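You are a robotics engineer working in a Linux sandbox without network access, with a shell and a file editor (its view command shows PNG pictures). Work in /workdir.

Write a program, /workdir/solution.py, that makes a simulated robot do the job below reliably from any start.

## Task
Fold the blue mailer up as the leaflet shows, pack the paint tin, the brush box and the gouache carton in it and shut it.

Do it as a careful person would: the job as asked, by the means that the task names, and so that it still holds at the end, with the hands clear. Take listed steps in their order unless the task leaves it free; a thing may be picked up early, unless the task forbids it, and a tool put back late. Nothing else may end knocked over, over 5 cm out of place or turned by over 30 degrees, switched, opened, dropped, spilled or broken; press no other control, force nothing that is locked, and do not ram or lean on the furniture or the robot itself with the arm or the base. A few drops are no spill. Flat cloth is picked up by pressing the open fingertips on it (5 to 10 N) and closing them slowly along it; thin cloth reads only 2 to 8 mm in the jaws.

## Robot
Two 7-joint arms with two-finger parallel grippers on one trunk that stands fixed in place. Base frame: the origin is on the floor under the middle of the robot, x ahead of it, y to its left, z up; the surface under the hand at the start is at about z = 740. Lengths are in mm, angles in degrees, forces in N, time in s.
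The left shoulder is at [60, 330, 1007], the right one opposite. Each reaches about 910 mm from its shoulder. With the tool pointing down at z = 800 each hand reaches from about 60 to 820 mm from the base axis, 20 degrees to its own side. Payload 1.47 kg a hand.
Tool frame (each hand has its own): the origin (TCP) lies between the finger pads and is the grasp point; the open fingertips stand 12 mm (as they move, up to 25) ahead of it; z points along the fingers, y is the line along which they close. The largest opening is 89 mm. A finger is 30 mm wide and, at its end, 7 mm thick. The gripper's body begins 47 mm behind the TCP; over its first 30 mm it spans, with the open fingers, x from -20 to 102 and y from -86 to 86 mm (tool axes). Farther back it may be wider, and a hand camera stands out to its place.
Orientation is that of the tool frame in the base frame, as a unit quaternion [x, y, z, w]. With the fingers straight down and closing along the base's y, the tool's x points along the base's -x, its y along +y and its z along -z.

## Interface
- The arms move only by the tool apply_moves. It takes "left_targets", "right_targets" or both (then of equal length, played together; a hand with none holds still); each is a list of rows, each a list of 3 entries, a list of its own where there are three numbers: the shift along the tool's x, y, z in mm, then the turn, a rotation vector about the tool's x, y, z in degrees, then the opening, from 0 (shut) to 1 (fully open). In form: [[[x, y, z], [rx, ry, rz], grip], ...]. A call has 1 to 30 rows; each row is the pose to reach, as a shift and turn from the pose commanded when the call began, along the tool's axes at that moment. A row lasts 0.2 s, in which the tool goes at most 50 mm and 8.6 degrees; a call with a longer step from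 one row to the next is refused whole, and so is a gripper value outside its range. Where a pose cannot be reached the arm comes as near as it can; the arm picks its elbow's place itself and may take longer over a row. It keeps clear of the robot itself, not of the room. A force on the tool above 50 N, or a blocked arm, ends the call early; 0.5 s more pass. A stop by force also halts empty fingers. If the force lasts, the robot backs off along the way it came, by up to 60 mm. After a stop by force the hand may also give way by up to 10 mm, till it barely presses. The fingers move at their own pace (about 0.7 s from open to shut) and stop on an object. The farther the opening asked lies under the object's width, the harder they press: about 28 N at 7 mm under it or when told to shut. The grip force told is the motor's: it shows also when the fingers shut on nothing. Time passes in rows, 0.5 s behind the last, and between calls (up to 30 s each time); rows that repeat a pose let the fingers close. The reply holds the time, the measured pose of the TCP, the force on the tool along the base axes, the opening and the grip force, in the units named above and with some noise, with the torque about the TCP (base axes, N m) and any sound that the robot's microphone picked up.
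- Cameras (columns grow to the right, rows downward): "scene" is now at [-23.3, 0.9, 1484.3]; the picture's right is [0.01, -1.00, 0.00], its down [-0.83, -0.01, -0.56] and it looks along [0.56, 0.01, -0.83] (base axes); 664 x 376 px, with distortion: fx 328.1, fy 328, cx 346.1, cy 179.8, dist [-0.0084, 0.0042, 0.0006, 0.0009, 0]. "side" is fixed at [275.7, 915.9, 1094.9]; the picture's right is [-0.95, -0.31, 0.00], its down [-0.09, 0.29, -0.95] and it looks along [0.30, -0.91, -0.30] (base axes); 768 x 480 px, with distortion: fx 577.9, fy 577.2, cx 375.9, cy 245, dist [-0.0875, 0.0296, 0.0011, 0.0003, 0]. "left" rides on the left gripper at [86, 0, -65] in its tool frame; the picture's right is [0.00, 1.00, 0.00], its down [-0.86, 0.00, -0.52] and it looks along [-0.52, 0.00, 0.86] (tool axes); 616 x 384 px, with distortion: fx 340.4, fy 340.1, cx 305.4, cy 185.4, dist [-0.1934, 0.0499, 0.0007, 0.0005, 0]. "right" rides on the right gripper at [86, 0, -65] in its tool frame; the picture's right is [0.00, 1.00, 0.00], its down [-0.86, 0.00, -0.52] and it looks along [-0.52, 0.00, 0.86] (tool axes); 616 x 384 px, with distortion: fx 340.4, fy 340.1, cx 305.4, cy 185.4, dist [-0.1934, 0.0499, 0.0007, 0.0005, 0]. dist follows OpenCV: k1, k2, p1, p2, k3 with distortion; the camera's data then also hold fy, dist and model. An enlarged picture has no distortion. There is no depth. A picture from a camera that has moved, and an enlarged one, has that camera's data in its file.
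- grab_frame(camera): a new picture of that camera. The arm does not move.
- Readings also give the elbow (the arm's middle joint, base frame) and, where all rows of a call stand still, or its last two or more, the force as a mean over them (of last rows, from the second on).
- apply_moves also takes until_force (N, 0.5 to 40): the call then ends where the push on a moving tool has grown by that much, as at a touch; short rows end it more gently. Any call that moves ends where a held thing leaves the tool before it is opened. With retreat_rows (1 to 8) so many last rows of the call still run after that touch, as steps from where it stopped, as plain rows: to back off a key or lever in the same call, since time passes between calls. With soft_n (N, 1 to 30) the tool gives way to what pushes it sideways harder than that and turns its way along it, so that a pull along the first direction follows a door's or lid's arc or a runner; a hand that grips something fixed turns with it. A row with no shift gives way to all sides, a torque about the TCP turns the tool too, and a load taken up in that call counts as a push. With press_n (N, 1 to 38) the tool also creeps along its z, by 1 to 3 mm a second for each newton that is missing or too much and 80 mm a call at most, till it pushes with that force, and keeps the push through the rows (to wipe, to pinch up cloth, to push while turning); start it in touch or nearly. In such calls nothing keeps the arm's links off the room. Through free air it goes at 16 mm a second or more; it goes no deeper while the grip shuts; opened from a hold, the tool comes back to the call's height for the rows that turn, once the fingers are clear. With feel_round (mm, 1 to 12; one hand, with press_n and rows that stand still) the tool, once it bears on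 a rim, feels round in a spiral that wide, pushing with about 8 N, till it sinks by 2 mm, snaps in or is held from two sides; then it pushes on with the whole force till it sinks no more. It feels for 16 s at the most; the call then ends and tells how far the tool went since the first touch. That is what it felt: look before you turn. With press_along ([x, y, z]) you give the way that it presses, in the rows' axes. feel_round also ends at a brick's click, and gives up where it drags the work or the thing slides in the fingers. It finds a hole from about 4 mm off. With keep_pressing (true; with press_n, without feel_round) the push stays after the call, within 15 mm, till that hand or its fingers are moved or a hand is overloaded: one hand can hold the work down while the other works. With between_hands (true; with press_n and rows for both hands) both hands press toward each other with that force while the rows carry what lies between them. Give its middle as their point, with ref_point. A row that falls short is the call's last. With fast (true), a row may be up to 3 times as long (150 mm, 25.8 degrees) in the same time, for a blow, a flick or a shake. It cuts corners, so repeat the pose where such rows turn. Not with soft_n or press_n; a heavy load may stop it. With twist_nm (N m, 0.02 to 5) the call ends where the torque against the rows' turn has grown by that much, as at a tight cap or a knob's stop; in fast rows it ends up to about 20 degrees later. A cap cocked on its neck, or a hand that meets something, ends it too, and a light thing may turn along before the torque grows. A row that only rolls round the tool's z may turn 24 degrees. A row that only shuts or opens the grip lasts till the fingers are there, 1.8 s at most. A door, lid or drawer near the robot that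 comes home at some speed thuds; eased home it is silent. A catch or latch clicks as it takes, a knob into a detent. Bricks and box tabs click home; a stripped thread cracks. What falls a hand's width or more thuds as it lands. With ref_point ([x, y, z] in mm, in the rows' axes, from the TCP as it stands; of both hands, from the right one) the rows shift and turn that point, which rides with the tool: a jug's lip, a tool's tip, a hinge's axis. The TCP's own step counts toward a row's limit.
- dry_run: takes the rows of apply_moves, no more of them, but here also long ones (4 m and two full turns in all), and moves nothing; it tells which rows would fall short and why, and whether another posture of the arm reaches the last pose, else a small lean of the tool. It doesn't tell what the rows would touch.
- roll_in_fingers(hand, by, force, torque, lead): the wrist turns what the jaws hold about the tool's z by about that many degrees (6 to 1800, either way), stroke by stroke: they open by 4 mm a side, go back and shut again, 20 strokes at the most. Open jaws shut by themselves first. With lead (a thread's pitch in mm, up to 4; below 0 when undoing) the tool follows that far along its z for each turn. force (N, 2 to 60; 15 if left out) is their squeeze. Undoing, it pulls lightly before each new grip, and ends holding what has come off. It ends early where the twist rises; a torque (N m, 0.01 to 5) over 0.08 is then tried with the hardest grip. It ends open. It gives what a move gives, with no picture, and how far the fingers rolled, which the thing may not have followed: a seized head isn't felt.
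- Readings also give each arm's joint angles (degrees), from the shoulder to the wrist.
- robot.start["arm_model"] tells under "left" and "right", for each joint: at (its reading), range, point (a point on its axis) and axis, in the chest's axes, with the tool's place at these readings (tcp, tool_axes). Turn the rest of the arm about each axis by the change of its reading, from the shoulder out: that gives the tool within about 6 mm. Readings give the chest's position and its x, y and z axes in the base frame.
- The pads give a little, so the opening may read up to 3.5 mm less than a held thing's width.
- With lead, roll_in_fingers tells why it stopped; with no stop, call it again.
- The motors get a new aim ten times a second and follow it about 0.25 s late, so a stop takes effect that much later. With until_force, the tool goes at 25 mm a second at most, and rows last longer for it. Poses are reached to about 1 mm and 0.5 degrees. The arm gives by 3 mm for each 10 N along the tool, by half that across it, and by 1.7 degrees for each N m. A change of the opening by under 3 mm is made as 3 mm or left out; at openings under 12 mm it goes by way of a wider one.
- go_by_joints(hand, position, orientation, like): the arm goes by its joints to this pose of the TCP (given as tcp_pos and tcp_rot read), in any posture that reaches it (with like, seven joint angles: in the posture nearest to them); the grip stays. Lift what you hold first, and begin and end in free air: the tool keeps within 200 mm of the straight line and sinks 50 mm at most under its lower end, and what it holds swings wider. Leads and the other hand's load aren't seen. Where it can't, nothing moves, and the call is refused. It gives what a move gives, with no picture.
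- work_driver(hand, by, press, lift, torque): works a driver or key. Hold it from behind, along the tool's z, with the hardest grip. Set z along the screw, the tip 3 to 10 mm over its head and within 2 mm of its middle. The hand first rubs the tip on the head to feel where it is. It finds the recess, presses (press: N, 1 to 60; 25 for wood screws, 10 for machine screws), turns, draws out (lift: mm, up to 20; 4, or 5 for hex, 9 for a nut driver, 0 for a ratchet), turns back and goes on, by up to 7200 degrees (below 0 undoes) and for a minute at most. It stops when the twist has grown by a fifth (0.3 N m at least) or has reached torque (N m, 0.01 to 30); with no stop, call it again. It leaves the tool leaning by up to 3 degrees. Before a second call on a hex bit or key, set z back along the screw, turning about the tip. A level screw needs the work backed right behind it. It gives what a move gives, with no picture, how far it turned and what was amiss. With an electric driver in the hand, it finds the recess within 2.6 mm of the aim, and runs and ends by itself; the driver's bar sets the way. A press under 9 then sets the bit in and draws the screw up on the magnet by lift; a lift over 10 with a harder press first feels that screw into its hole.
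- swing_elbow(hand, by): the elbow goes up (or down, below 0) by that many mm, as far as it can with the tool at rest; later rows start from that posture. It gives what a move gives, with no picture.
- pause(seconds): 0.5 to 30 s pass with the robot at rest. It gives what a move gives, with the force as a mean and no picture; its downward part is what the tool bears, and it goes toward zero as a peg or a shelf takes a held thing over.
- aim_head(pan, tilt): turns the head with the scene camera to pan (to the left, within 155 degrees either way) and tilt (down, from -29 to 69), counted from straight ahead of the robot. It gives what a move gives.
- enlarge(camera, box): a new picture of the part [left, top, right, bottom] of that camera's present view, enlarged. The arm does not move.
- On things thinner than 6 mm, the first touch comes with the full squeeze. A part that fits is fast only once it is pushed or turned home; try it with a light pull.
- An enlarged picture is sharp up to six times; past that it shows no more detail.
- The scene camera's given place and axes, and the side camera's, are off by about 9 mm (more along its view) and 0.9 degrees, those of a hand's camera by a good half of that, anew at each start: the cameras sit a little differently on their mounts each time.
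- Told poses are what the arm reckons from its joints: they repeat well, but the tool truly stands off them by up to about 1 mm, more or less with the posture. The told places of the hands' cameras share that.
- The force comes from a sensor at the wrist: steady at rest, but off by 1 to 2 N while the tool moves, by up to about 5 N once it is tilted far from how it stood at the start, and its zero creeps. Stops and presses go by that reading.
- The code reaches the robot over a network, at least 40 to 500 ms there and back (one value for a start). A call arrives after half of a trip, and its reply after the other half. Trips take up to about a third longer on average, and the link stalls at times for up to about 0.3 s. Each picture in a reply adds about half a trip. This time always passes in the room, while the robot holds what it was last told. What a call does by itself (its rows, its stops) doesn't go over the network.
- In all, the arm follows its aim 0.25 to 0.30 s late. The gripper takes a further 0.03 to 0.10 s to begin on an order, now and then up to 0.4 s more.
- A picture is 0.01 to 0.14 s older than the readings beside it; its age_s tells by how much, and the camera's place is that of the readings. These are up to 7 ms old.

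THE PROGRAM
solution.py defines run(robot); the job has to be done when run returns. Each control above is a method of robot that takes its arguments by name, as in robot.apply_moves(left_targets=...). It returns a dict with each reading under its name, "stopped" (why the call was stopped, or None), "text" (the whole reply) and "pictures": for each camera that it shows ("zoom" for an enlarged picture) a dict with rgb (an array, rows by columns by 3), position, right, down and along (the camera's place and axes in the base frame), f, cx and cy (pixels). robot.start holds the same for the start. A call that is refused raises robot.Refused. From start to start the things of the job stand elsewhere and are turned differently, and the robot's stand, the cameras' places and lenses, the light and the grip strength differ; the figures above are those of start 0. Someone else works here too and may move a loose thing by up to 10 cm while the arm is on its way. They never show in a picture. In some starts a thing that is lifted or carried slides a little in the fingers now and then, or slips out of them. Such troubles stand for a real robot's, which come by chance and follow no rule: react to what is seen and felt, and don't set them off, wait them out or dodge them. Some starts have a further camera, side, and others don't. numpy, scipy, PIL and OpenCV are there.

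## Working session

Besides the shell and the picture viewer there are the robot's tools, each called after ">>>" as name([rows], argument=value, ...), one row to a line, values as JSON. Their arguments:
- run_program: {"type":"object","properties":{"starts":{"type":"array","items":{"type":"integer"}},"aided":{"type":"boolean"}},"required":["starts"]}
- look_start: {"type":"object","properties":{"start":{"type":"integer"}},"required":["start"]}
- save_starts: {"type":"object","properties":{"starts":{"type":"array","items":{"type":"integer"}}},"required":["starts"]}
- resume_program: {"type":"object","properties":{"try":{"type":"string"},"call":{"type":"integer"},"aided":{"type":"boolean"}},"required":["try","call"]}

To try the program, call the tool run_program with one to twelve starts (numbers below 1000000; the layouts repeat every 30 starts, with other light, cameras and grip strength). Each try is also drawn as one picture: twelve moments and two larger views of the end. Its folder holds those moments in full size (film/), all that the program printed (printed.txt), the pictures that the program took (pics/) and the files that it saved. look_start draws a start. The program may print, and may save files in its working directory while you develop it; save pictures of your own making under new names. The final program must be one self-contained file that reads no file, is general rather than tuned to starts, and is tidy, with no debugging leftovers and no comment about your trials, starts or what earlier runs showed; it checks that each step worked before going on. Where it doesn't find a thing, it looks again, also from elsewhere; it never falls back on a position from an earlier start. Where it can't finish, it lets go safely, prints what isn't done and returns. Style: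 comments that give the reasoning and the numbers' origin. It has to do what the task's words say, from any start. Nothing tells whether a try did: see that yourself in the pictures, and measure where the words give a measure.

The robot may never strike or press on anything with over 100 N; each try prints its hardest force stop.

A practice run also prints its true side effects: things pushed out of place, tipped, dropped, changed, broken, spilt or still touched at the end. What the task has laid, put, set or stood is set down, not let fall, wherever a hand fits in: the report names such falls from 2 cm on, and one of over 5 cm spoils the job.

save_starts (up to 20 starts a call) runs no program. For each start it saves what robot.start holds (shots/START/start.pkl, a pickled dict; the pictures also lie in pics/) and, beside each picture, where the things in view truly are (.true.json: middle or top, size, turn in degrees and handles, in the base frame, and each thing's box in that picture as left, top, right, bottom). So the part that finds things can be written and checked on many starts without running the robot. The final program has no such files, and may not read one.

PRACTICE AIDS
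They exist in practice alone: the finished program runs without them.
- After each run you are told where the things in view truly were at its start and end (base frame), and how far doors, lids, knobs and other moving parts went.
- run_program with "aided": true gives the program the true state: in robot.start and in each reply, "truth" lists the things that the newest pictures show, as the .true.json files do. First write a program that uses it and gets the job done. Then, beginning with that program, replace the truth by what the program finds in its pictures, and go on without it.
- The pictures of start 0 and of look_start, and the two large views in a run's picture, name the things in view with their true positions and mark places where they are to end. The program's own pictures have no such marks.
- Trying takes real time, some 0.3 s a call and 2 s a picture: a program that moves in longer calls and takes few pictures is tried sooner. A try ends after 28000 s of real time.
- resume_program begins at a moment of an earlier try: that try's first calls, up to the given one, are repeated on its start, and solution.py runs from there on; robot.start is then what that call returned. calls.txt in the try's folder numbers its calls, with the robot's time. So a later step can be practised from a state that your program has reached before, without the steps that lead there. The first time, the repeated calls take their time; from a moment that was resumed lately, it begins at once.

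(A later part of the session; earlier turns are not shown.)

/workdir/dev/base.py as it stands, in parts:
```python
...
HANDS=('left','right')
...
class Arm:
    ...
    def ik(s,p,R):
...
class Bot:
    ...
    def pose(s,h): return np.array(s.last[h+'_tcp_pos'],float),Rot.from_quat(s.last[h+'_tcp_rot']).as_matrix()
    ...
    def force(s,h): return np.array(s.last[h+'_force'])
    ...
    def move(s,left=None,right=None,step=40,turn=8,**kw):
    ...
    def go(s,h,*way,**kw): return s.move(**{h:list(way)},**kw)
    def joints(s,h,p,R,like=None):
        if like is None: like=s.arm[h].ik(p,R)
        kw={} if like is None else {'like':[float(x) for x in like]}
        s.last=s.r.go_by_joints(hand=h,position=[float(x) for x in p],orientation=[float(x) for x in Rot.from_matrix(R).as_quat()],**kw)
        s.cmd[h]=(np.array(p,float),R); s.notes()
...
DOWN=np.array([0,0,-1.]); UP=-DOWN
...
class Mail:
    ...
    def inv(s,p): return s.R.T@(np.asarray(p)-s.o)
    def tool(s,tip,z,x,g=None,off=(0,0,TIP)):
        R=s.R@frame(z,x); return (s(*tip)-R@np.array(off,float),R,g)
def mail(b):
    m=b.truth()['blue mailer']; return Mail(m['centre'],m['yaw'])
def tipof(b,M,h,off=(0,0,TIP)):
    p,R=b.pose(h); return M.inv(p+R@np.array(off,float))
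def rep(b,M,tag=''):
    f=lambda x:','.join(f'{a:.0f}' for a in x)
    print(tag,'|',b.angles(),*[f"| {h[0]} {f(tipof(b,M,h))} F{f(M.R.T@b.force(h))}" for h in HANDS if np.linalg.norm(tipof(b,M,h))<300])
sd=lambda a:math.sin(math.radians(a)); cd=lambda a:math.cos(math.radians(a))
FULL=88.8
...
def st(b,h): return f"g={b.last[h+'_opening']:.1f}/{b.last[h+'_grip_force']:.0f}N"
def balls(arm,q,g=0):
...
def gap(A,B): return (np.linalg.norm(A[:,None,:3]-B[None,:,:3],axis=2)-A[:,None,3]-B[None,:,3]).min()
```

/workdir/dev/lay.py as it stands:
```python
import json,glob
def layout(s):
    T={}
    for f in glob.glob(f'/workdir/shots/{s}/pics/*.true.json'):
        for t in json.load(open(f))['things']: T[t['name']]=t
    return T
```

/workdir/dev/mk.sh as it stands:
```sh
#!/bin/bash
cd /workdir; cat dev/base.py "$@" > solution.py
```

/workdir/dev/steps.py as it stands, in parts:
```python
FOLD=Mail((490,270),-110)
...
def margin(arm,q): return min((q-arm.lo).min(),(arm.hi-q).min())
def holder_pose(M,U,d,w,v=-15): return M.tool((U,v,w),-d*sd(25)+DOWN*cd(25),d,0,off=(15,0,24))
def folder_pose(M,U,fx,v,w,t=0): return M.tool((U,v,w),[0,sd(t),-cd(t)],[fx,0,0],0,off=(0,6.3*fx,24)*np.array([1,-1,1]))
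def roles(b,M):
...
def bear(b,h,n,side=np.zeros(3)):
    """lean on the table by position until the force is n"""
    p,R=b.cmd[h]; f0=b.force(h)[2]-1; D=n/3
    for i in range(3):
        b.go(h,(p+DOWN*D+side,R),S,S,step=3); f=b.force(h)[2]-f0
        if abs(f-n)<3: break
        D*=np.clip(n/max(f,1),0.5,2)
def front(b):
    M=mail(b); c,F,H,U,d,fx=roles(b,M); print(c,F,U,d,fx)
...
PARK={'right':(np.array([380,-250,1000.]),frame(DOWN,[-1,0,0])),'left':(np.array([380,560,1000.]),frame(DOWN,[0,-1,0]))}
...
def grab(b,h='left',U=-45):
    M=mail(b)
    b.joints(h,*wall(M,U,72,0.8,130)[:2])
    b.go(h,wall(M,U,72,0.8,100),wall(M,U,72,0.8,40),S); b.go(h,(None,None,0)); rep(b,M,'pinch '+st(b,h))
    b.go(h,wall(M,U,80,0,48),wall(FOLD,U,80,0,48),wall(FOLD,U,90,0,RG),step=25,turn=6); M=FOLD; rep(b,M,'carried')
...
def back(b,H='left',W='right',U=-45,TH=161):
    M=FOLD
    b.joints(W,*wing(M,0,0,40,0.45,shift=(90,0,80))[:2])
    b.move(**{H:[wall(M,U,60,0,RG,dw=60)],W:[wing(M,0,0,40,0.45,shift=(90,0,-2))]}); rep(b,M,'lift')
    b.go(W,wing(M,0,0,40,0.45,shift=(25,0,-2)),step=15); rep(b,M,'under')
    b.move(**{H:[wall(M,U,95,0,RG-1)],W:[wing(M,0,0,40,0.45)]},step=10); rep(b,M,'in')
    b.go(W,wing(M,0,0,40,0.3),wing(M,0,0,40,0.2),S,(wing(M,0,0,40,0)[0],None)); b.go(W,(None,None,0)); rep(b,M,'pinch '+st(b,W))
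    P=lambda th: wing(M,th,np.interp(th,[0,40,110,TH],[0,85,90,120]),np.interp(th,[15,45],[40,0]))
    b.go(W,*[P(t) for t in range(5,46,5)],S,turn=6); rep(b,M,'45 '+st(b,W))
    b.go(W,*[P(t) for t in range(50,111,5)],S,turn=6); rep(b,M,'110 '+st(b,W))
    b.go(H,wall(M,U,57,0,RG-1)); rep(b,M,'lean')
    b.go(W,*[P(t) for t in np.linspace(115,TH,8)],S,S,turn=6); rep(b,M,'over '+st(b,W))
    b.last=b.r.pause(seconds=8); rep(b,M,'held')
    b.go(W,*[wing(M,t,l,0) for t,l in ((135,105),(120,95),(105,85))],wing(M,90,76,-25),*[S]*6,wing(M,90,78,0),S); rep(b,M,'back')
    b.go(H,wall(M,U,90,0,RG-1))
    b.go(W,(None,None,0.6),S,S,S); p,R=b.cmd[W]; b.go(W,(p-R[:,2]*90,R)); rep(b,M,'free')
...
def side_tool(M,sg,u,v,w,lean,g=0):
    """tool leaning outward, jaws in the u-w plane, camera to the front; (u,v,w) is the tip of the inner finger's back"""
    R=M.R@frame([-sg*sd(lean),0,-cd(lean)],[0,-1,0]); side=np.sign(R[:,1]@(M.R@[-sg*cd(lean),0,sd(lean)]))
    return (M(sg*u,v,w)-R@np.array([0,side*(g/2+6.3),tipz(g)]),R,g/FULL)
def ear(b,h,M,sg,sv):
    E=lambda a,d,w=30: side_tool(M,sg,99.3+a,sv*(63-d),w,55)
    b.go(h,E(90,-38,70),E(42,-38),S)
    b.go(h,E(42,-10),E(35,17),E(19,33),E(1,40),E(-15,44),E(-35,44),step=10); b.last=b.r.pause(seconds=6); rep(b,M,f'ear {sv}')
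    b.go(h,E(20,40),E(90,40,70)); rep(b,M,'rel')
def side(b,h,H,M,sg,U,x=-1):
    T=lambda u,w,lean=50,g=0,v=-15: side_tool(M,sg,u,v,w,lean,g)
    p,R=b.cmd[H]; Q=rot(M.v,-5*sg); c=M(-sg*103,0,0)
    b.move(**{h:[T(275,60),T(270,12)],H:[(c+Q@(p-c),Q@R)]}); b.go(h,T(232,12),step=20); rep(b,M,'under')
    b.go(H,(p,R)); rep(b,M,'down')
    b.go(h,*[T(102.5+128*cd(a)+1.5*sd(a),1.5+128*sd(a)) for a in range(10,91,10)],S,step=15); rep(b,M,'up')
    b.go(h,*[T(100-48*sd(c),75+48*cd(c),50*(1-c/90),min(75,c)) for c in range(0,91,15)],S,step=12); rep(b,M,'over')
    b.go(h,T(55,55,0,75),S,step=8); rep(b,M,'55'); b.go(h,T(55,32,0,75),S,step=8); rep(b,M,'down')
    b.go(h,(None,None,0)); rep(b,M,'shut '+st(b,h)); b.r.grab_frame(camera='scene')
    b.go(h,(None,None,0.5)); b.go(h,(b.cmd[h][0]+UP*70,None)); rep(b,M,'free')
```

```bash
cd /workdir; python - <<'E'
s=open('dev/steps.py').read()
s=s.replace("TH=161","TH=158").replace("[0,85,90,120]","[0,85,90,112]")
s=s.replace("    b.last=b.r.pause(seconds=8); rep(b,M,'held')\n","""    for i in range(3):
        b.last=b.r.pause(seconds=4); p,R=b.pose(W); c=M.inv(p+R@[-55,0,24]); print('est',round(180-math.degrees(math.asin((c[2]-1.5)/68.5))),end=' '); rep(b,M,'held '+st(b,W))
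        e=min(c[2]-1.5-68.5*sd(TH),(28-b.force(W)[2])*0.8)
        if i<2 and e>1: b.go(W,(b.cmd[W][0]+DOWN*e,None),S,step=4); print(round(e),b.force(W))
""")
s=s.replace("E=lambda a,d,w=30: side_tool(M,sg,99.3+a,sv*(63-d),w,55)","E=lambda a,d,w=17: side_tool(M,sg,99.3+a,sv*(63-d),w,46)")
s=s.replace("b.go(h,E(90,-38,70),E(42,-38),S)","D=-54 if sv>0 else -26; b.go(h,E(100,D,50),E(70,D),E(36,D),S)").replace("E(42,-10),E(35,17)","E(40,-10),E(35,17)").replace("E(-35,44)","E(-32,44)").replace("b.go(h,E(20,40),E(90,40,70)); rep(b,M,'rel')","b.go(h,E(20,40),E(100,40,50)); rep(b,M,'rel')")
open('dev/steps.py','w').write(s)
E
cat > dev/e8.py <<'E'
def run(robot):
    b=Bot(robot); b.hp='hardest press of base, trunk or arm so far: 31 N'
    grab(b); back(b); M=FOLD
    b.joints('right',*side_tool(M,1,220,-100,70,46)[:2]); rep(b,M,str(b.last['right_joint angles']))
    ear(b,'right',M,1,-1); ear(b,'right',M,1,1)
    side(b,'right','left',M,1,-45)
E
dev/mk.sh dev/steps.py dev/e8.py
```

```text
(no output)
```

>>> resume_program(try="024_start0", call=13, aided=true)

```text
start 0: the program ran to its end; ended at 153 s after 42 calls; force stops 0; side effects: kit mailer front is still touched; picture: runs/034_start0/film.png
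truly, at the start (base frame, mm): blue mailer middle [510.0, 226.0, 741.0], turned -120.0 degrees; paint tin middle [546.0, -226.0, 757.0], turned -57.0 degrees; blue mailer inside top [514.0, 224.0, 743.0], turned -120.0 degrees; brush box middle [480.0, -268.0, 757.0], turned -57.0 degrees; gouache carton middle [424.0, -304.0, 757.0], turned -57.0 degrees; blue mailer right front ear middle [365.0, 163.0, 741.0], turned to -0.0 degrees (shut 90.0, open 0.0); blue mailer right outer wall middle [441.0, 107.0, 741.0], turned to 0.0 degrees (shut 90.0, open 0.0); blue mailer right wall top middle [422.0, 74.0, 741.0], turned to 0.0 degrees (shut 90.0, open 0.0); blue mailer front wall middle [427.0, 274.0, 741.0], turned to 0.0 degrees (shut 90.0, open 0.0); goods board middle [487.0, -264.0, 744.0], turned -57.0 degrees; blue mailer right inner wall middle [404.0, 42.0, 741.0], turned to 0.0 degrees (shut 90.0, open 0.0); blue mailer right back ear middle [529.0, 69.0, 741.0], turned to 0.0 degrees (shut 90.0, open 0.0); blue mailer back wall middle [594.0, 178.0, 741.0], turned to -0.0 degrees (shut 90.0, open 0.0); blue mailer left front ear middle [492.0, 384.0, 741.0], turned to -0.0 degrees (shut 90.0, open 0.0); blue mailer left outer wall middle [579.0, 346.0, 741.0], turned to 0.0 degrees (shut 90.0, open 0.0); blue mailer right lid wing middle [617.0, 29.0, 741.0], turned to 0.0 degrees (shut 90.0, open 0.0)
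truly, at the end (base frame, mm): blue mailer middle [490.0, 270.0, 742.0], turned -110.0 degrees; paint tin middle [546.0, -226.0, 757.0], turned -57.0 degrees; blue mailer inside top [494.0, 269.0, 743.0], turned -110.0 degrees; brush box middle [480.0, -268.0, 757.0], turned -57.0 degrees; gouache carton middle [424.0, -304.0, 757.0], turned -57.0 degrees; blue mailer right inner wall middle [449.0, 160.0, 818.0], turned to 59.7 degrees (shut 90.0, open 0.0); blue mailer front wall middle [432.0, 291.0, 776.0], turned to 89.7 degrees (shut 90.0, open 0.0); blue mailer right wall top middle [439.0, 131.0, 798.0], turned to 42.2 degrees (shut 90.0, open 0.0); blue mailer right front ear middle [423.0, 186.0, 775.0], turned to 86.6 degrees (shut 90.0, open 0.0); blue mailer left front ear middle [476.0, 411.0, 775.0], turned to -0.2 degrees (shut 90.0, open 0.0); blue mailer right outer wall middle [447.0, 152.0, 768.0], turned to 49.9 degrees (shut 90.0, open 0.0); blue mailer right back ear middle [490.0, 159.0, 778.0], turned to 81.7 degrees (shut 90.0, open 0.0); blue mailer right lid wing middle [533.0, 129.0, 868.0], turned to -0.0 degrees (shut 90.0, open 0.0); blue mailer left outer wall middle [537.0, 400.0, 742.0], turned to 0.3 degrees (shut 90.0, open 0.0); blue mailer back wall middle [551.0, 248.0, 776.0], turned to 83.8 degrees (shut 90.0, open 0.0); blue mailer lid middle [573.0, 240.0, 867.0], turned to -13.0 degrees (shut 90.0, open 0.0)
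truly, parts that move: blue mailer right front ear turns from 90 (shut) to 0 (open) degrees: -0 at the start, -0 to 140.3 on the way, 86.6 at the end; blue mailer right outer wall turns from 90 (shut) to 0 (open) degrees: 0 at the start, 0 to 90.1 on the way, 49.9 at the end; blue mailer right wall top turns from 90 (shut) to 0 (open) degrees: 0 at the start, 0 to 80.6 on the way, 42.2 at the end; blue mailer front wall turns from 90 (shut) to 0 (open) degrees: 0 at the start, 0 to 105.9 on the way, 89.7 at the end; blue mailer right inner wall turns from 90 (shut) to 0 (open) degrees: 0 at the start, 0 to 111.5 on the way, 59.7 at the end; blue mailer right back ear turns from 90 (shut) to 0 (open) degrees: 0 at the start, -62.9 to 138.5 on the way, 81.7 at the end; blue mailer back wall turns from 90 (shut) to 0 (open) degrees: -0 at the start, -0 to 104.1 on the way, 83.8 at the end; blue mailer left front ear turns from 90 (shut) to 0 (open) degrees: -0 at the start, -0.2 to -0 on the way, -0.2 at the end
| r 108,41,122 F1,5,-0
lean | BW=104 FW=58 L=-14 | [487, 271, 742] -110 t0 | l -46,-88,40 F-2,-4,7 | r 107,39,121 F1,4,0
over g=3.5/26N | FW=57 L=-27 RBE=-9 RLW=1 | [487, 271, 741] -111 t0 | l -46,-88,40 F-2,-3,5 | r 107,-19,91 F9,1,20
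est 150 held g=3.2/25N | FW=57 L=-33 RBE=-24 RLW=1 | [487, 271, 741] -111 t0 | l -46,-88,40 F-2,-3,5 | r 107,-21,87 F7,0,12
9 [ -7.7 -11.   23.7]
est 158 held g=3.2/25N | FW=57 L=-42 RBE=-54 | [488, 271, 741] -110 t0 | l -46,-88,40 F-3,-2,4 | r 106,-25,78 F8,-3,13
est 160 held g=3.2/25N | FW=57 L=-44 RBE=-63 | [488, 271, 741] -110 t0 | l -46,-88,40 F-3,-2,4 | r 106,-25,76 F6,-2,9
back | BW=88 FW=58 L=-11 RBE=-32 | [490, 270, 743] -110 t1 | l -45,-87,40 F-1,0,2 | r 106,73,124 F0,1,-1
free | BW=90 FW=89 L=-13 LBE=-32 RBE=-32 | [490, 269, 742] -110 t0 | l -45,-61,47 F1,1,4 | r 196,73,124 F1,0,-1
[45.5, 18.2, 1.0, 154.9, -26.1, -39.7, -86.1] | BW=90 FW=89 L=-13 LBE=-32 | [490, 270, 742] -110 t0 | l -45,-61,47 F1,1,4 | r 225,-100,65 F1,0,-1
ear -1 | BW=88 FW=90 L=-13 RBE=-32 RFE=140 | [490, 270, 742] -110 t0 | l -45,-61,47 F-0,-0,2 | r 72,-19,13 F1,1,-1
rel | BW=88 FW=90 L=-13 RBE=-32 RFE=82 | [490, 270, 742] -110 t0 | l -45,-61,47 F0,-0,3 | r 204,-23,45 F0,0,-0
ear 1 | BW=81 FW=89 L=-13 RBE=138 RFE=82 | [491, 270, 742] -110 t0 | l -45,-61,47 F-1,-0,3 | r 72,19,13 F1,-0,-1
rel | BW=81 FW=89 RBE=81 RFE=82 | [490, 270, 741] -110 t0 | l -45,-61,47 F-1,-1,5 | r 204,22,45 F0,0,-1
under | BW=84 FW=90 LBE=-32 LOW=2 LWT=2 RBE=81 RFE=82 RIW=1 ROW=2 RWT=1 | [490, 271, 750] -110 t4 | l -50,-61,53 F0,-1,3 | r 236,-15,7 F0,1,-1
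down | BW=84 FW=90 LBE=-32 LWT=1 RBE=80 RFE=82 RIW=4 ROW=8 RWT=4 | [489, 270, 742] -110 t0 | l -45,-62,47 F-1,-0,1 | r 237,-15,7 F1,1,-2
up | BW=82 FW=90 LWT=1 RBE=88 RFE=89 RIW=5 ROW=85 RWT=6 | [489, 270, 742] -110 t0 | l -45,-62,47 F-1,0,1 | r 108,-15,124 F1,0,-1
over | BW=82 FW=90 L=-13 RBE=90 RFE=90 RIW=24 ROW=90 RWT=65 | [489, 270, 742] -110 t0 | l -45,-62,47 F-0,0,0 | r 96,-15,69 F0,-0,2
55 | BW=83 FW=90 L=-13 RBE=90 RFE=90 RIW=44 ROW=90 RWT=72 | [489, 270, 742] -110 t0 | l -45,-62,47 F1,0,0 | r 99,-15,49 F0,-1,2
down | BW=84 FW=90 LWT=1 RBE=90 RFE=90 RIW=58 ROW=90 RWT=81 | [489, 270, 742] -110 t0 | l -45,-62,47 F1,-0,1 | r 98,-16,25 F-1,-0,1
shut g=9.2/28N | BW=84 FW=90 LWT=1 RBE=90 RFE=90 RIW=112 ROW=90 RWT=68 | [490, 271, 742] -110 t0 | l -46,-61,47 F-2,1,-1 | r 99,-14,25 F3,-0,1
free | BW=84 FW=90 L=-13 RBE=82 RFE=87 RIW=60 ROW=50 RWT=42 | [490, 270, 742] -110 t0 | l -45,-61,47 F1,-0,2 | r 99,-15,95 F0,-0,-0
```

```bash
cd /workdir; tail -8 runs/034_start0/calls.txt; cat > dev/e8.py <<'E'
def run(robot):
    b=Bot(robot); b.hp='hardest press of base, trunk or arm so far: 31 N'; b.grip['left']=0; M=FOLD; h='right'
    for g in (30,18,13,10):
        b.go(h,(None,None,g/FULL),S,S,S,S); rep(b,M,f'{g} '+st(b,h))
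    for d in (3,3,3,3):
        b.go(h,(b.cmd[h][0]+DOWN*d,None),S,S); rep(b,M,f'{d} '+st(b,h))
    b.r.grab_frame(camera='right')
    b.go(h,(None,None,0.3)); rep(b,M,'open')
E
dev/mk.sh dev/steps.py dev/e8.py
```

```text
48 141.2 s apply_moves
49 144.8 s apply_moves
50 146.4 s apply_moves
51 147.9 s apply_moves
52 149.8 s apply_moves
53 150.1 s grab_frame
54 151.6 s apply_moves
55 152.9 s apply_moves
```

>>> resume_program(try="034_start0", call=51, aided=true)

```text
start 0: the program ran to its end; ended at 163 s after 10 calls; force stops 0; side effects: none; picture: runs/035_start0/film.png
truly, at the start (base frame, mm): blue mailer middle [510.0, 226.0, 741.0], turned -120.0 degrees; paint tin middle [546.0, -226.0, 757.0], turned -57.0 degrees; blue mailer inside top [514.0, 224.0, 743.0], turned -120.0 degrees; brush box middle [480.0, -268.0, 757.0], turned -57.0 degrees; gouache carton middle [424.0, -304.0, 757.0], turned -57.0 degrees; blue mailer right front ear middle [365.0, 163.0, 741.0], turned to -0.0 degrees (shut 90.0, open 0.0); blue mailer right outer wall middle [441.0, 107.0, 741.0], turned to 0.0 degrees (shut 90.0, open 0.0); blue mailer right wall top middle [422.0, 74.0, 741.0], turned to 0.0 degrees (shut 90.0, open 0.0); blue mailer front wall middle [427.0, 274.0, 741.0], turned to 0.0 degrees (shut 90.0, open 0.0); goods board middle [487.0, -264.0, 744.0], turned -57.0 degrees; blue mailer right inner wall middle [404.0, 42.0, 741.0], turned to 0.0 degrees (shut 90.0, open 0.0); blue mailer right back ear middle [529.0, 69.0, 741.0], turned to 0.0 degrees (shut 90.0, open 0.0); blue mailer back wall middle [594.0, 178.0, 741.0], turned to -0.0 degrees (shut 90.0, open 0.0); blue mailer left front ear middle [492.0, 384.0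, 741.0], turned to -0.0 degrees (shut 90.0, open 0.0); blue mailer left outer wall middle [579.0, 346.0, 741.0], turned to 0.0 degrees (shut 90.0, open 0.0); blue mailer right lid wing middle [617.0, 29.0, 741.0], turned to 0.0 degrees (shut 90.0, open 0.0)
truly, at the end (base frame, mm): blue mailer middle [511.0, 281.0, 742.0], turned -113.0 degrees; paint tin middle [546.0, -226.0, 757.0], turned -57.0 degrees; blue mailer inside top [515.0, 279.0, 743.0], turned -113.0 degrees; brush box middle [480.0, -268.0, 757.0], turned -57.0 degrees; gouache carton middle [424.0, -304.0, 757.0], turned -57.0 degrees; blue mailer right outer wall middle [458.0, 153.0, 742.0], turned to 0.0 degrees (shut 90.0, open 0.0); blue mailer front wall middle [430.0, 315.0, 762.0], turned to 37.3 degrees (shut 90.0, open 0.0); blue mailer right front ear middle [381.0, 197.0, 761.0], turned to -0.3 degrees (shut 90.0, open 0.0); blue mailer right wall top middle [443.0, 119.0, 742.0], turned to 0.0 degrees (shut 90.0, open 0.0); blue mailer right inner wall middle [429.0, 84.0, 742.0], turned to 0.0 degrees (shut 90.0, open 0.0); blue mailer left front ear middle [480.0, 432.0, 762.0], turned to -0.0 degrees (shut 90.0, open 0.0); blue mailer right back ear middle [549.0, 126.0, 742.0], turned to 0.0 degrees (shut 90.0, open 0.0); blue mailer left outer wall middle [565.0, 408.0, 742.0], turned to -0.0 degrees (shut 90.0, open 0.0); blue mailer back wall middle [600.0, 243.0, 742.0], turned to -0.0 degrees (shut 90.0, open 0.0); blue mailer left wall top middle [580.0, 443.0, 742.0], turned to -0.0 degrees (shut 90.0, open 0.0); blue mailer left back ear middle [648.0, 361.0, 742.0], turned to 0.4 degrees (shut 90.0, open 0.0)
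truly, parts that move: blue mailer right front ear turns from 90 (shut) to 0 (open) degrees: -0 at the start, -0.3 to -0 on the way, -0.3 at the end; blue mailer right outer wall turns from 90 (shut) to 0 (open) degrees: 0 at the start, 0 to 0.2 on the way, 0 at the end; blue mailer right wall top turns from 90 (shut) to 0 (open) degrees: 0 at the start, 0 to 0.1 on the way, 0 at the end; blue mailer front wall turns from 90 (shut) to 0 (open) degrees: 0 at the start, 0 to 89.1 on the way, 37.3 at the end; blue mailer right inner wall turns from 90 (shut) to 0 (open) degrees: 0 at the start, 0 to 0 on the way, 0 at the end; blue mailer right back ear turns from 90 (shut) to 0 (open) degrees: 0 at the start, 0 to 0 on the way, 0 at the end; blue mailer back wall turns from 90 (shut) to 0 (open) degrees: -0 at the start, -0.1 to -0 on the way, -0 at the end; blue mailer left front ear turns from 90 (shut) to 0 (open) degrees: -0 at the start, -0 to -0 on the way, -0 at the end
30 g=30.0/0N | FW=37 | [511, 281, 742] -113 t0 | l -45,-62,45 F-0,-0,1 | r 99,-15,25 F0,-1,-0
18 g=18.1/0N | FW=37 | [511, 281, 742] -113 t0 | l -45,-62,45 F-0,-0,1 | r 99,-15,25 F0,-0,-0
13 g=12.7/0N | FW=37 | [511, 281, 742] -113 t0 | l -45,-62,45 F-0,-0,0 | r 99,-15,25 F0,-0,-0
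10 g=9.7/0N | FW=37 | [511, 281, 742] -113 t0 | l -45,-62,45 F-0,-0,1 | r 99,-15,25 F0,-1,-0
3 g=9.7/0N | FW=37 | [511, 281, 742] -113 t0 | l -45,-62,45 F-0,-0,0 | r 99,-15,22 F0,-0,-1
3 g=9.7/0N | FW=37 | [511, 281, 742] -113 t0 | l -45,-62,45 F-0,-0,1 | r 98,-15,19 F0,-0,-0
3 g=9.7/0N | FW=37 | [511, 281, 742] -113 t0 | l -45,-62,45 F-0,-0,0 | r 98,-15,16 F0,-1,-0
3 g=9.7/0N | FW=37 | [511, 281, 742] -113 t0 | l -45,-62,45 F-0,-0,0 | r 98,-15,13 F0,-0,-0
open | FW=37 | [511, 281, 742] -113 t0 | l -45,-62,45 F-0,-0,1 | r 98,-15,13 F0,-0,-0
```

View /workdir/runs/035_start0/film.png

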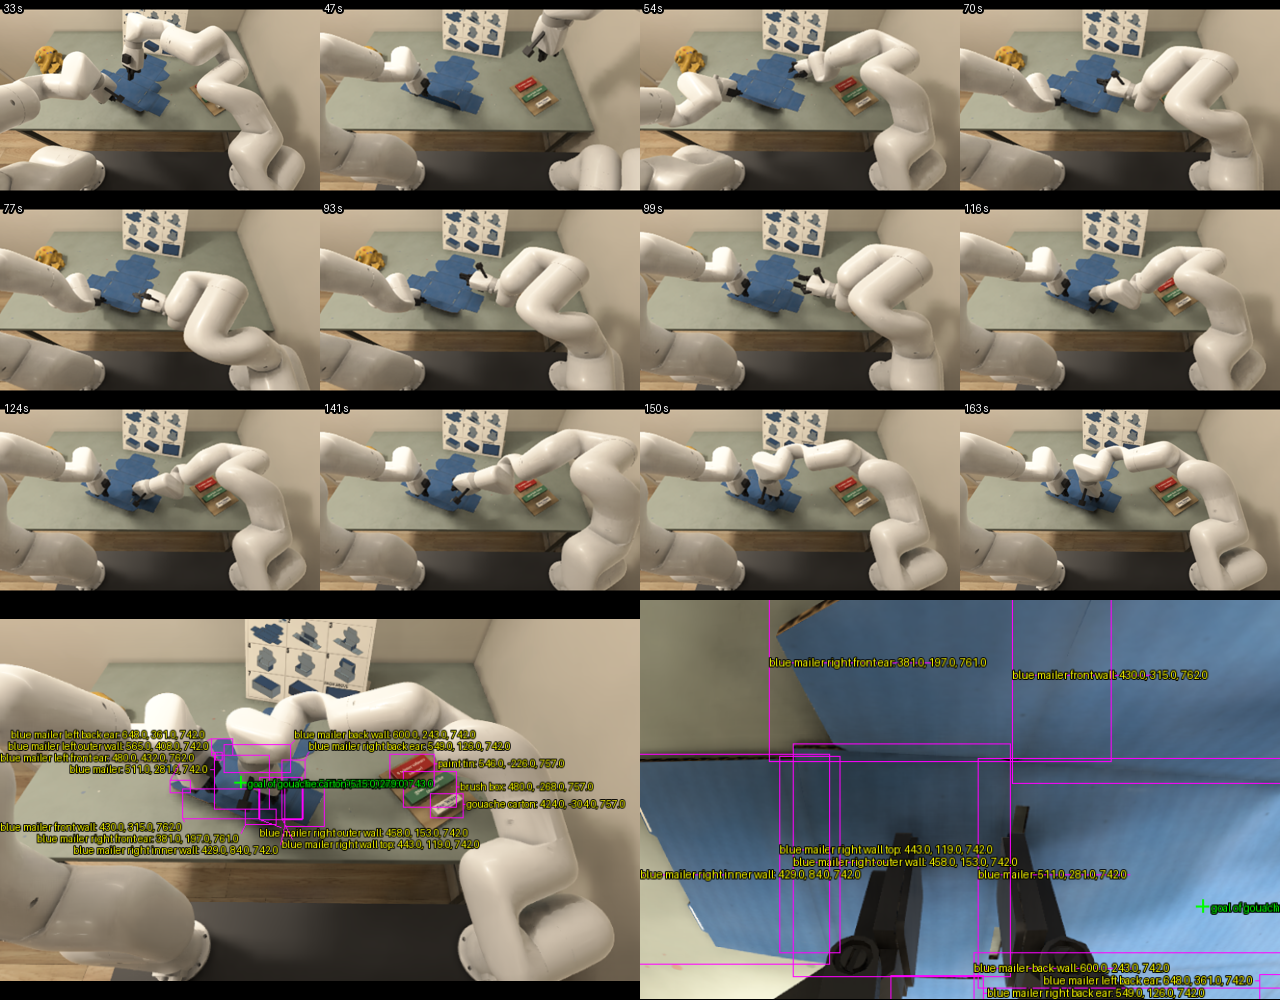

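```bash
cd /workdir; head -20 runs/035_start0/calls.txt | tr '\n' ';'; echo; head -20 runs/034_start0/calls.txt | tr '\n' ';'; echo; cut -c1-250 runs/024_start0/printed.txt; ls runs/035_start0
```

```text
1 2.6 s go_by_joints;2 7.8 s go_by_joints;3 10.0 s apply_moves;4 11.7 s apply_moves;5 13.2 s apply_moves;6 15.2 s apply_moves;7 17.0 s apply_moves;8 23.7 s apply_moves;9 25.1 s apply_moves;10 28.5 s apply_moves;11 30.7 s apply_moves;12 33.3 s apply_moves;13 38.0 s go_by_joints;14 42.0 s go_by_joints;15 43.6 s apply_moves;16 45.2 s apply_moves;17 47.2 s apply_moves;18 50.4 s go_by_joints;19 51.9 s apply_moves;20 53.7 s apply_moves;
1 2.6 s go_by_joints;2 7.8 s go_by_joints;3 10.0 s apply_moves;4 11.7 s apply_moves;5 13.2 s apply_moves;6 15.2 s apply_moves;7 17.0 s apply_moves;8 23.7 s apply_moves;9 25.1 s apply_moves;10 28.5 s apply_moves;11 30.7 s apply_moves;12 33.3 s apply_moves;13 38.0 s go_by_joints;14 42.0 s go_by_joints;15 43.6 s apply_moves;16 45.2 s apply_moves;17 47.2 s apply_moves;18 50.4 s go_by_joints;19 52.0 s apply_moves;20 53.8 s apply_moves;
10.161119327342824 left 45 [0. 1. 0.] 1
   STOP stopped in row 1 (left hand): the force on the tool passed its limit at 50 N (the readings are from after the stop); the commanded pose is now the measured one
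hold |  | [510, 229, 741] -120 t0 | L [  44.8 -143.4    1. ] [-0.1  0.3  0.1] R [ 42.2 -32.2   9.2] [ 8.2  2.6 20.6]
40 | FW=33 | [514, 228, 741] -119 t0 | L [  45.8 -120.1   38.2] [ -1.  -14.5   4.7] R [ 40.3 -29.8   9. ] [ 3.5  5.6 18. ]
100 | FW=96 | [514, 228, 741] -119 t0 | L [ 45.5 -57.9  60.3] [ 0.5 -3.9  5.9] R [ 40.2 -29.7   9.1] [ 2.8  5.8 18.1]
rel | FW=47 | [514, 228, 741] -119 t0 | L [  45.2 -136.8  128.7] [-0.2  0.3 -0.1] R [ 40.2 -29.8   9. ] [ 3.6  5.1 18.4]
pinch g=2.7/25N | FW=47 | [512, 228, 742] -119 t0 | L [-49.6 -84.4  26.6] [0.  0.8 0.7] R [422.5 140.6 324.8] [ 0.5 -0.2 -0.2]
110 | FW=110 | [512, 229, 742] -119 t0 | L [-50.  -50.3  33.7] [ 0.9 -0.5  1.5] R [422.6 140.7 324.8] [ 0.3 -0.3 -0.3]
[14.1 15.8 -4. ]
90 | FW=90 | [512, 228, 742] -119 t0 | L [-49.8 -61.2  35.8] [-0.1  0.8  1.2] R [422.4 140.6 324.8] [ 0.2 -0.2 -0.1]
[ 9.2 14.3  0. ]
50 | FW=50 | [512, 229, 743] -119 t0 | L [-50.2 -83.2  29.5] [-0.6  0.1 -0.1] R [422.4 140.6 324.8] [ 0.4 -0.3 -0.4]
[-8.4 -3.5 -6. ]
carried | FW=50 | [489, 271, 742] -110 t1 | L [-50.1 -83.4  29.3] [ 0.3  0.1 -0.1] R [471.2 107.8 324.8] [ 0.4 -0.2 -0.4]
[12.0, 28.7, 0.4, 128.1, 119.9, 77.7, -103.0]
at wing | FW=50 | [489, 271, 742] -110 t1 | L [-50.  -83.5  29.2] [-0.8  0.1  0.1] R [117.3 157.2 143.5] [ 0.2  0.4 -1.1]
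calls.txt
film
film.png
pics
printed.txt
solution.py
```

```bash
cd /workdir; cat > dev/e8.py <<'E'
def run(robot):
    b=Bot(robot)
    M=mail(b); c,F,H,U,d,fx=roles(b,M); print(c,F,U,d,fx)
    Hp=lambda w,v=-15: holder_pose(M,U,d,w,v); Fp=lambda v,w,t=0: folder_pose(M,U,fx,v,w,t)
    def info(t):
        rep(b,M,t); print('  ',b.last['left_joint angles'],b.last['right_joint angles'],b.last['left_elbow'],b.last['right_elbow'],round(gap(*[balls(b.arm[h],np.array(b.last[h+'_joint angles'])) for h in HANDS])))
    b.joints(F,*Fp(-160,100)[:2]); b.joints(H,*Hp(100,30)[:2]); info('a')
    b.move(**{H:[Hp(14)],F:[Fp(-138,10)]}); info('b')
    b.go(H,Hp(-8),until_force=2); info('c'); print(b.last['stopped'])
    b.go(F,Fp(-138,-8),until_force=2); info('d'); print(b.last['stopped'])
    b.r.grab_frame(camera='scene'); b.r.grab_frame(camera='side')
    bear(b,H,22,-M.v*8); info('hold'); print(b.last['text'][-400:])
E
dev/mk.sh dev/steps.py dev/e8.py
cat > dev/t1.py <<'E'
import sys; sys.path.insert(0,'dev')
exec(open('dev/base.py').read()); exec(open('dev/steps.py').read())
from lay import layout
class B: arm={h:Arm(h) for h in HANDS}
for s in range(30):
    m=layout(s)['blue mailer']; M=Mail(m['centre'],m['yaw']); r=roles(B,M)
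    print(s,[int(x) for x in m['centre'][:2]],int(m['yaw']),round(r[0]),*r[1:2],*r[3:])
E
python dev/t1.py
```

```text
0 [510, 226] -120 10 left 45 [0. 1. 0.] 1
1 [410, 220] -149 11 left -45 [0. 1. 0.] -1
2 [402, 117] -103 14 right -45 [-0.  1.  0.] -1
3 [581, 255] -71 13 right -45 [-0.  1.  0.] 1
4 [595, 258] -88 12 right 45 [-0.6  0.8  0. ] 1
5 [579, 260] -72 13 right -45 [-0.  1.  0.] -1
6 [481, 225] -81 13 right -45 [-0.  1.  0.] 1
7 [516, 285] -71 13 right -45 [-0.  1.  0.] 1
8 [535, 232] -113 12 right 45 [-0.6  0.8  0. ] -1
9 [527, 219] -64 13 right 45 [-0.  1.  0.] 1
10 [532, 275] -62 13 right -45 [-0.  1.  0.] 1
11 [474, 235] -126 11 left -45 [0.6 0.8 0. ] -1
12 [450, 284] -117 11 right 45 [-0.6  0.8  0. ] -1
13 [522, 204] -29 14 right -45 [-0.  1.  0.] 1
14 [429, 302] -121 5 right 45 [-0.6  0.8  0. ] -1
15 [387, 173] -83 14 right 45 [-0.  1.  0.] 1
16 [452, 117] -150 13 left -45 [0. 1. 0.] -1
17 [405, 244] -82 14 right -45 [-0.  1.  0.] -1
18 [471, 167] -76 13 right -45 [-0.  1.  0.] -1
19 [567, 270] -76 13 right -45 [-0.  1.  0.] 1
20 [346, 109] -120 12 right -45 [-0.6  0.8  0. ] -1
21 [383, 99] -80 14 right -45 [-0.  1.  0.] 1
22 [554, 261] -114 12 left 45 [0.6 0.8 0. ] 1
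23 [345, 241] -103 13 right -45 [-0.  1.  0.] -1
24 [391, 235] -81 14 right -45 [-0.  1.  0.] -1
25 [468, 216] -104 13 right 45 [-0.  1.  0.] -1
26 [382, 194] -82 13 right 45 [-0.  1.  0.] -1
27 [503, 281] -80 13 right 45 [-0.  1.  0.] 1
28 [427, 207] -105 14 right 45 [-0.  1.  0.] -1
29 [496, 195] -43 14 right -45 [-0.  1.  0.] -1
```

>>> run_program(starts=[0], aided=true)

```text
start 0: the program ran to its end; ended at 18 s after 9 calls; force stops 0; side effects: kit mailer is still touched; picture: runs/036_start0/film.png
truly, at the start (base frame, mm): blue mailer middle [510.0, 226.0, 741.0], turned -120.0 degrees; paint tin middle [546.0, -226.0, 757.0], turned -57.0 degrees; blue mailer inside top [514.0, 224.0, 743.0], turned -120.0 degrees; brush box middle [480.0, -268.0, 757.0], turned -57.0 degrees; gouache carton middle [424.0, -304.0, 757.0], turned -57.0 degrees; blue mailer right front ear middle [365.0, 163.0, 741.0], turned to -0.0 degrees (shut 90.0, open 0.0); blue mailer right outer wall middle [441.0, 107.0, 741.0], turned to 0.0 degrees (shut 90.0, open 0.0); blue mailer right wall top middle [422.0, 74.0, 741.0], turned to 0.0 degrees (shut 90.0, open 0.0); blue mailer front wall middle [427.0, 274.0, 741.0], turned to 0.0 degrees (shut 90.0, open 0.0); goods board middle [487.0, -264.0, 744.0], turned -57.0 degrees; blue mailer right inner wall middle [404.0, 42.0, 741.0], turned to 0.0 degrees (shut 90.0, open 0.0); blue mailer right back ear middle [529.0, 69.0, 741.0], turned to 0.0 degrees (shut 90.0, open 0.0); blue mailer back wall middle [594.0, 178.0, 741.0], turned to -0.0 degrees (shut 90.0, open 0.0); blue mailer left front ear middle [492.0, 384.0, 741.0], turned to -0.0 degrees (shut 90.0, open 0.0); blue mailer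 left outer wall middle [579.0, 346.0, 741.0], turned to 0.0 degrees (shut 90.0, open 0.0); blue mailer right lid wing middle [617.0, 29.0, 741.0], turned to 0.0 degrees (shut 90.0, open 0.0)
truly, at the end (base frame, mm): blue mailer middle [510.0, 229.0, 741.0], turned -120.0 degrees; paint tin middle [546.0, -226.0, 757.0], turned -57.0 degrees; blue mailer inside top [513.0, 227.0, 743.0], turned -120.0 degrees; brush box middle [480.0, -268.0, 757.0], turned -57.0 degrees; blue mailer front wall middle [427.0, 277.0, 742.0], turned to 0.0 degrees (shut 90.0, open 0.0); blue mailer right front ear middle [364.0, 166.0, 742.0], turned to 0.0 degrees (shut 90.0, open 0.0); blue mailer right outer wall middle [440.0, 109.0, 741.0], turned to 0.0 degrees (shut 90.0, open 0.0); blue mailer back wall middle [593.0, 180.0, 741.0], turned to 0.0 degrees (shut 90.0, open 0.0); blue mailer right wall top middle [421.0, 77.0, 742.0], turned to -0.0 degrees (shut 90.0, open 0.0); blue mailer right back ear middle [527.0, 71.0, 741.0], turned to 0.0 degrees (shut 90.0, open 0.0); blue mailer right inner wall middle [403.0, 44.0, 742.0], turned to -0.0 degrees (shut 90.0, open 0.0); blue mailer left front ear middle [492.0, 387.0, 742.0], turned to 0.0 degrees (shut 90.0, open 0.0); blue mailer left outer wall middle [579.0, 348.0, 741.0], turned to 0.0 degrees (shut 90.0, open 0.0); blue mailer left back ear middle [656.0, 291.0, 742.0], turned to 0.0 degrees (shut 90.0, open 0.0); blue mailer lid middle [674.0, 133.0, 742.0], turned to -0.0 degrees (shut 90.0, open 0.0); blue mailer left wall top middle [598.0, 381.0, 742.0], turned to -0.0 degrees (shut 90.0, open 0.0)
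truly, parts that move: blue mailer right front ear turns from 90 (shut) to 0 (open) degrees: -0 at the start, -0 to -0 on the way, 0 at the end; blue mailer right outer wall turns from 90 (shut) to 0 (open) degrees: 0 at the start, 0 to 0 on the way, 0 at the end; blue mailer right wall top turns from 90 (shut) to 0 (open) degrees: 0 at the start, 0 to 0 on the way, -0 at the end; blue mailer front wall turns from 90 (shut) to 0 (open) degrees: 0 at the start, 0 to 0 on the way, 0 at the end; blue mailer right inner wall turns from 90 (shut) to 0 (open) degrees: 0 at the start, 0 to 0 on the way, -0 at the end; blue mailer right back ear turns from 90 (shut) to 0 (open) degrees: 0 at the start, 0 to 0 on the way, 0 at the end; blue mailer back wall turns from 90 (shut) to 0 (open) degrees: -0 at the start, -0 to -0 on the way, 0 at the end; blue mailer left front ear turns from 90 (shut) to 0 (open) degrees: -0 at the start, -0 to -0 on the way, 0 at the end
10.161119327342824 left 45 [0. 1. 0.] 1
a |  | [510, 226, 741] -120 t0 | l 45,-167,99 F-0,0,0 | r 45,16,106 F-0,1,0
   [12.7, -27.3, -0.9, 161.1, -0.5, 46.1, -107.8] [40.7, 59.2, -1.4, 44.7, 24.5, 85.6, 65.7] [-25.1, 350.0, 1290.9] [272.1, -149.3, 1111.9] 121
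b |  | [510, 226, 741] -120 t0 | l 45,-145,10 F0,0,-0 | r 45,-29,21 F-0,0,1
   [13.7, -5.1, -0.5, 161.6, -0.2, 23.5, -106.7] [44.5, 58.9, -0.4, 59.1, 25.9, 71.2, 63.6] [85.9, 323.8, 1304.1] [258.9, -136.0, 1113.0] 57
c |  | [511, 227, 741] -120 t0 | l 45,-145,10 F0,0,-0 | r 44,-28,10 F0,0,1
   [13.7, -5.1, -0.5, 161.6, -0.2, 23.5, -106.7] [44.4, 60.2, -0.2, 58.8, 25.9, 70.3, 63.3] [85.9, 323.8, 1304.1] [260.0, -134.1, 1107.0] 54
stopped in row 1 (right hand): the force on the tool changed by as much as was asked; the commanded pose now lies on the row's line, as far along as the tool got
d |  | [511, 227, 741] -120 t0 | l 45,-144,1 F-0,0,0 | r 44,-28,10 F0,0,1
   [13.7, -2.9, -0.5, 161.5, -0.1, 21.2, -106.7] [44.4, 60.2, -0.2, 58.7, 25.9, 70.4, 63.3] [97.0, 321.8, 1302.0] [260.0, -134.1, 1107.0] 55
stopped in row 1 (left hand): the force on the tool changed by as much as was asked; the commanded pose now lies on the row's line, as far along as the tool got
hold |  | [510, 229, 741] -120 t0 | l 45,-144,1 F-0,0,0 | r 42,-32,9 F8,3,20
   [13.7, -2.9, -0.5, 161.6, -0.1, 21.2, -106.7] [44.9, 59.9, -0.3, 59.4, 25.8, 69.3, 63.6] [97.0, 321.8, 1302.0] [258.0, -132.8, 1109.0] 52
, -8.65, 20.49]
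right_moment: [-0.25, 0.02, -0.04]
right_opening: 0.0
right_grip_force: 22.3
right_joint angles: [44.9, 59.9, -0.3, 59.4, 25.8, 69.3, 63.6]
right_elbow: [258.0, -132.8, 1109.0]
right joints allow a turn about the tool's z of: [120.0, -260.0]
chest position: [-0.2, -0.5, 1006.9]
chest axes: [[1.0, 0.0, 0.0004], [0.0, 1.0, 0.0003], [-0.0004, -0.0003, 1.0]]
head pan, tilt: [0.7, 55.6]
```

```bash
cd /workdir; python - <<'E'
s=open('dev/steps.py').read()
a=s.index('def holder_pose('); z=s.index("PARK=")
s=s[:a]+'''def holder_pose(M,U,sg,w,v=-15,az=55,lean=30):
    """sg: +1 leans to the right, -1 to the left; (U,v,w) is the middle of the lower finger's edge"""
    d=np.array([sg*sd(az),cd(az),0]); x=np.array([-sg*cd(az),sd(az),0]); z=-d*sd(lean)+DOWN*cd(lean)
    y=np.cross(z,x); return M.tool((U,v,w),z,x,0,off=(0,-6.3*np.sign(y[2]),24))
def folder_pose(M,U,fx,v,w,t=0): return M.tool((U,v,w),[0,sd(t),-cd(t)],[fx,0,0],0,off=(0,-6.3*fx,24))
def roles(b,M):
    best=(-999,)
    for F,H,sg in (('right','left',-1),('left','right',1)):
        for U in (45,-45):
            qh=b.arm[H].ik(*holder_pose(M,U,sg,3)[:2]); hi=b.arm[H].ik(*holder_pose(M,U,sg,90)[:2])
            if qh is None or hi is None: continue
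            for fx in (1,-1):
                qf=[b.arm[F].ik(*folder_pose(M,U,fx,*x)[:2]) for x in ((-138,0,0),(-46,60,25),(-150,90,0))]
                if any(q is None for q in qf): continue
                g=min(gap(balls(b.arm[H],qh),balls(b.arm[F],q)) for q in qf); m=min(margin(b.arm[H],qh),margin(b.arm[H],hi),*[margin(b.arm[F],q) for q in qf])
                c=min(g,40)+min(30,m)
                if c>best[0]: best=(c,F,H,U,sg,fx,round(g),round(m))
    return best
def touch(b,h,P):
    b.go(h,P,step=1.5,until_force=2)
def bear(b,h,n,side=np.zeros(3)):
    """lean on the table by position until the force is n"""
    p,R=b.cmd[h]; f0=b.force(h)[2]-1; D=n/4
    for i in range(3):
        b.go(h,(p+DOWN*D+side,R),S,S,step=3); f=b.force(h)[2]-f0
        if abs(f-n)<3: break
        D*=np.clip(n/max(f,1),0.5,2)
def front(b):
    M=mail(b); c,F,H,U,sg,fx,g,m=roles(b,M); print(F,U,fx,g,m)
    Hp=lambda w,v=-15: holder_pose(M,U,sg,w,v); Fp=lambda v,w,t=0: folder_pose(M,U,fx,v,w,t)
    b.joints(F,*Fp(-160,100)[:2]); b.joints(H,*Hp(90)[:2])
    b.move(**{H:[Hp(10)],F:[Fp(-138,7)]})
    touch(b,H,Hp(-12)); touch(b,F,Fp(-138,-15))
    w0=tipof(b,M,F)[2]
    bear(b,H,28,-M.v*8); rep(b,M,'hold')
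    arc=lambda a,r=57,t=0: Fp(-61.5-r*cd(a)-1.5*sd(a),w0+(r+np.interp(a,[40,70],[4,0]))*sd(a),t)
    b.go(F,Fp(-136,w0-1.2),Fp(-119,w0-1.2),S,*[arc(a) for a in range(5,41,5)],step=2.5); rep(b,M,'40')
    b.go(F,*[arc(a,np.interp(a,[40,70],[57,58]),np.interp(a,[50,90],[0,25])) for a in range(45,106,5)],*[S]*15,step=6); rep(b,M,'105')
    b.go(F,Fp(-110,70,25),Fp(-130,130,10),step=20); rep(b,M,'rel')
    b.go(H,Hp(30),Hp(110))
    b.joints('right',*PARK['right'])
'''+s[z:]
open('dev/steps.py','w').write(s)
E
sed -i 's/round(r\[0\]),\*r\[1:2\],\*r\[3:\]/*r[1:2],*r[3:]/' dev/t1.py; python dev/t1.py | paste - - -
```

```text
0 [510, 226] -120 left -45 1 -1 7 27	1 [410, 220] -149 left -45 1 -1 6 21	2 [402, 117] -103 right 45 -1 -1 6 50
3 [581, 255] -71 right 45 -1 1 6 52	4 [595, 258] -88 right 45 -1 -1 6 65	5 [579, 260] -72 right 45 -1 1 7 51
6 [481, 225] -81 right 45 -1 1 6 42	7 [516, 285] -71 right -45 -1 1 6 39	8 [535, 232] -113 left -45 1 -1 6 29
9 [527, 219] -64 right -45 -1 1 7 51	10 [532, 275] -62 right -45 -1 1 7 52	11 [474, 235] -126 left -45 1 -1 7 22
12 [450, 284] -117 right 45 -1 -1 -4 55	13 [522, 204] -29 right 45 -1 -1 6 48	14 [429, 302] -121 right 45 -1 -1 4 48
15 [387, 173] -83 right 45 -1 -1 6 39	16 [452, 117] -150 left -45 1 -1 6 30	17 [405, 244] -82 right -45 -1 1 6 32
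18 [471, 167] -76 right 45 -1 -1 6 54	19 [567, 270] -76 right -45 -1 -1 6 54	20 [346, 109] -120 right 45 -1 -1 6 43
21 [383, 99] -80 right -45 -1 -1 6 34	22 [554, 261] -114 left 45 1 -1 6 27	23 [345, 241] -103 right 45 -1 -1 6 32
24 [391, 235] -81 right -45 -1 1 6 32	25 [468, 216] -104 right 45 -1 -1 6 58	26 [382, 194] -82 right 45 -1 -1 6 36
27 [503, 281] -80 right 45 -1 1 6 44	28 [427, 207] -105 right 45 -1 -1 6 50	29 [496, 195] -43 right -45 -1 -1 6 35
```

```bash
cd /workdir; python - <<'E'
s=open('dev/steps.py').read()
s=s.replace("def holder_pose(M,U,sg,w,v=-15,","def holder_pose(M,U,sg,w,v=3,").replace("Hp=lambda w,v=-15:","Hp=lambda w,v=3:")
a=s.index("    b.go(h,(None,None,0)); rep(b,M,'shut '")
s=s[:a]
s=s.replace("b.go(h,T(55,55,0,75),S,step=8); rep(b,M,'55'); ","b.go(h,T(55,55,0,75),S,step=8); ")
open('dev/steps.py','w').write(s)
E
cat > dev/e8.py <<'E'
def run(robot):
    b=Bot(robot); front(b)
    grab(b); back(b); M=FOLD
    b.joints('right',*side_tool(M,1,220,-100,70,46)[:2])
    ear(b,'right',M,1,-1); ear(b,'right',M,1,1)
    side(b,'right','left',M,1,-45); h='right'
    for g in (30,18,13,10):
        b.go(h,(None,None,g/FULL),S,S,S,S); rep(b,M,f'{g} '+st(b,h))
    for d in (3,3,3,3):
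        b.go(h,(b.cmd[h][0]+DOWN*d,None),S,S); rep(b,M,f'{d} '+st(b,h))
    b.r.grab_frame(camera='right')
    b.go(h,(None,None,0.3)); rep(b,M,'open')
E
dev/mk.sh dev/steps.py dev/e8.py
```

```text
(no output)
```

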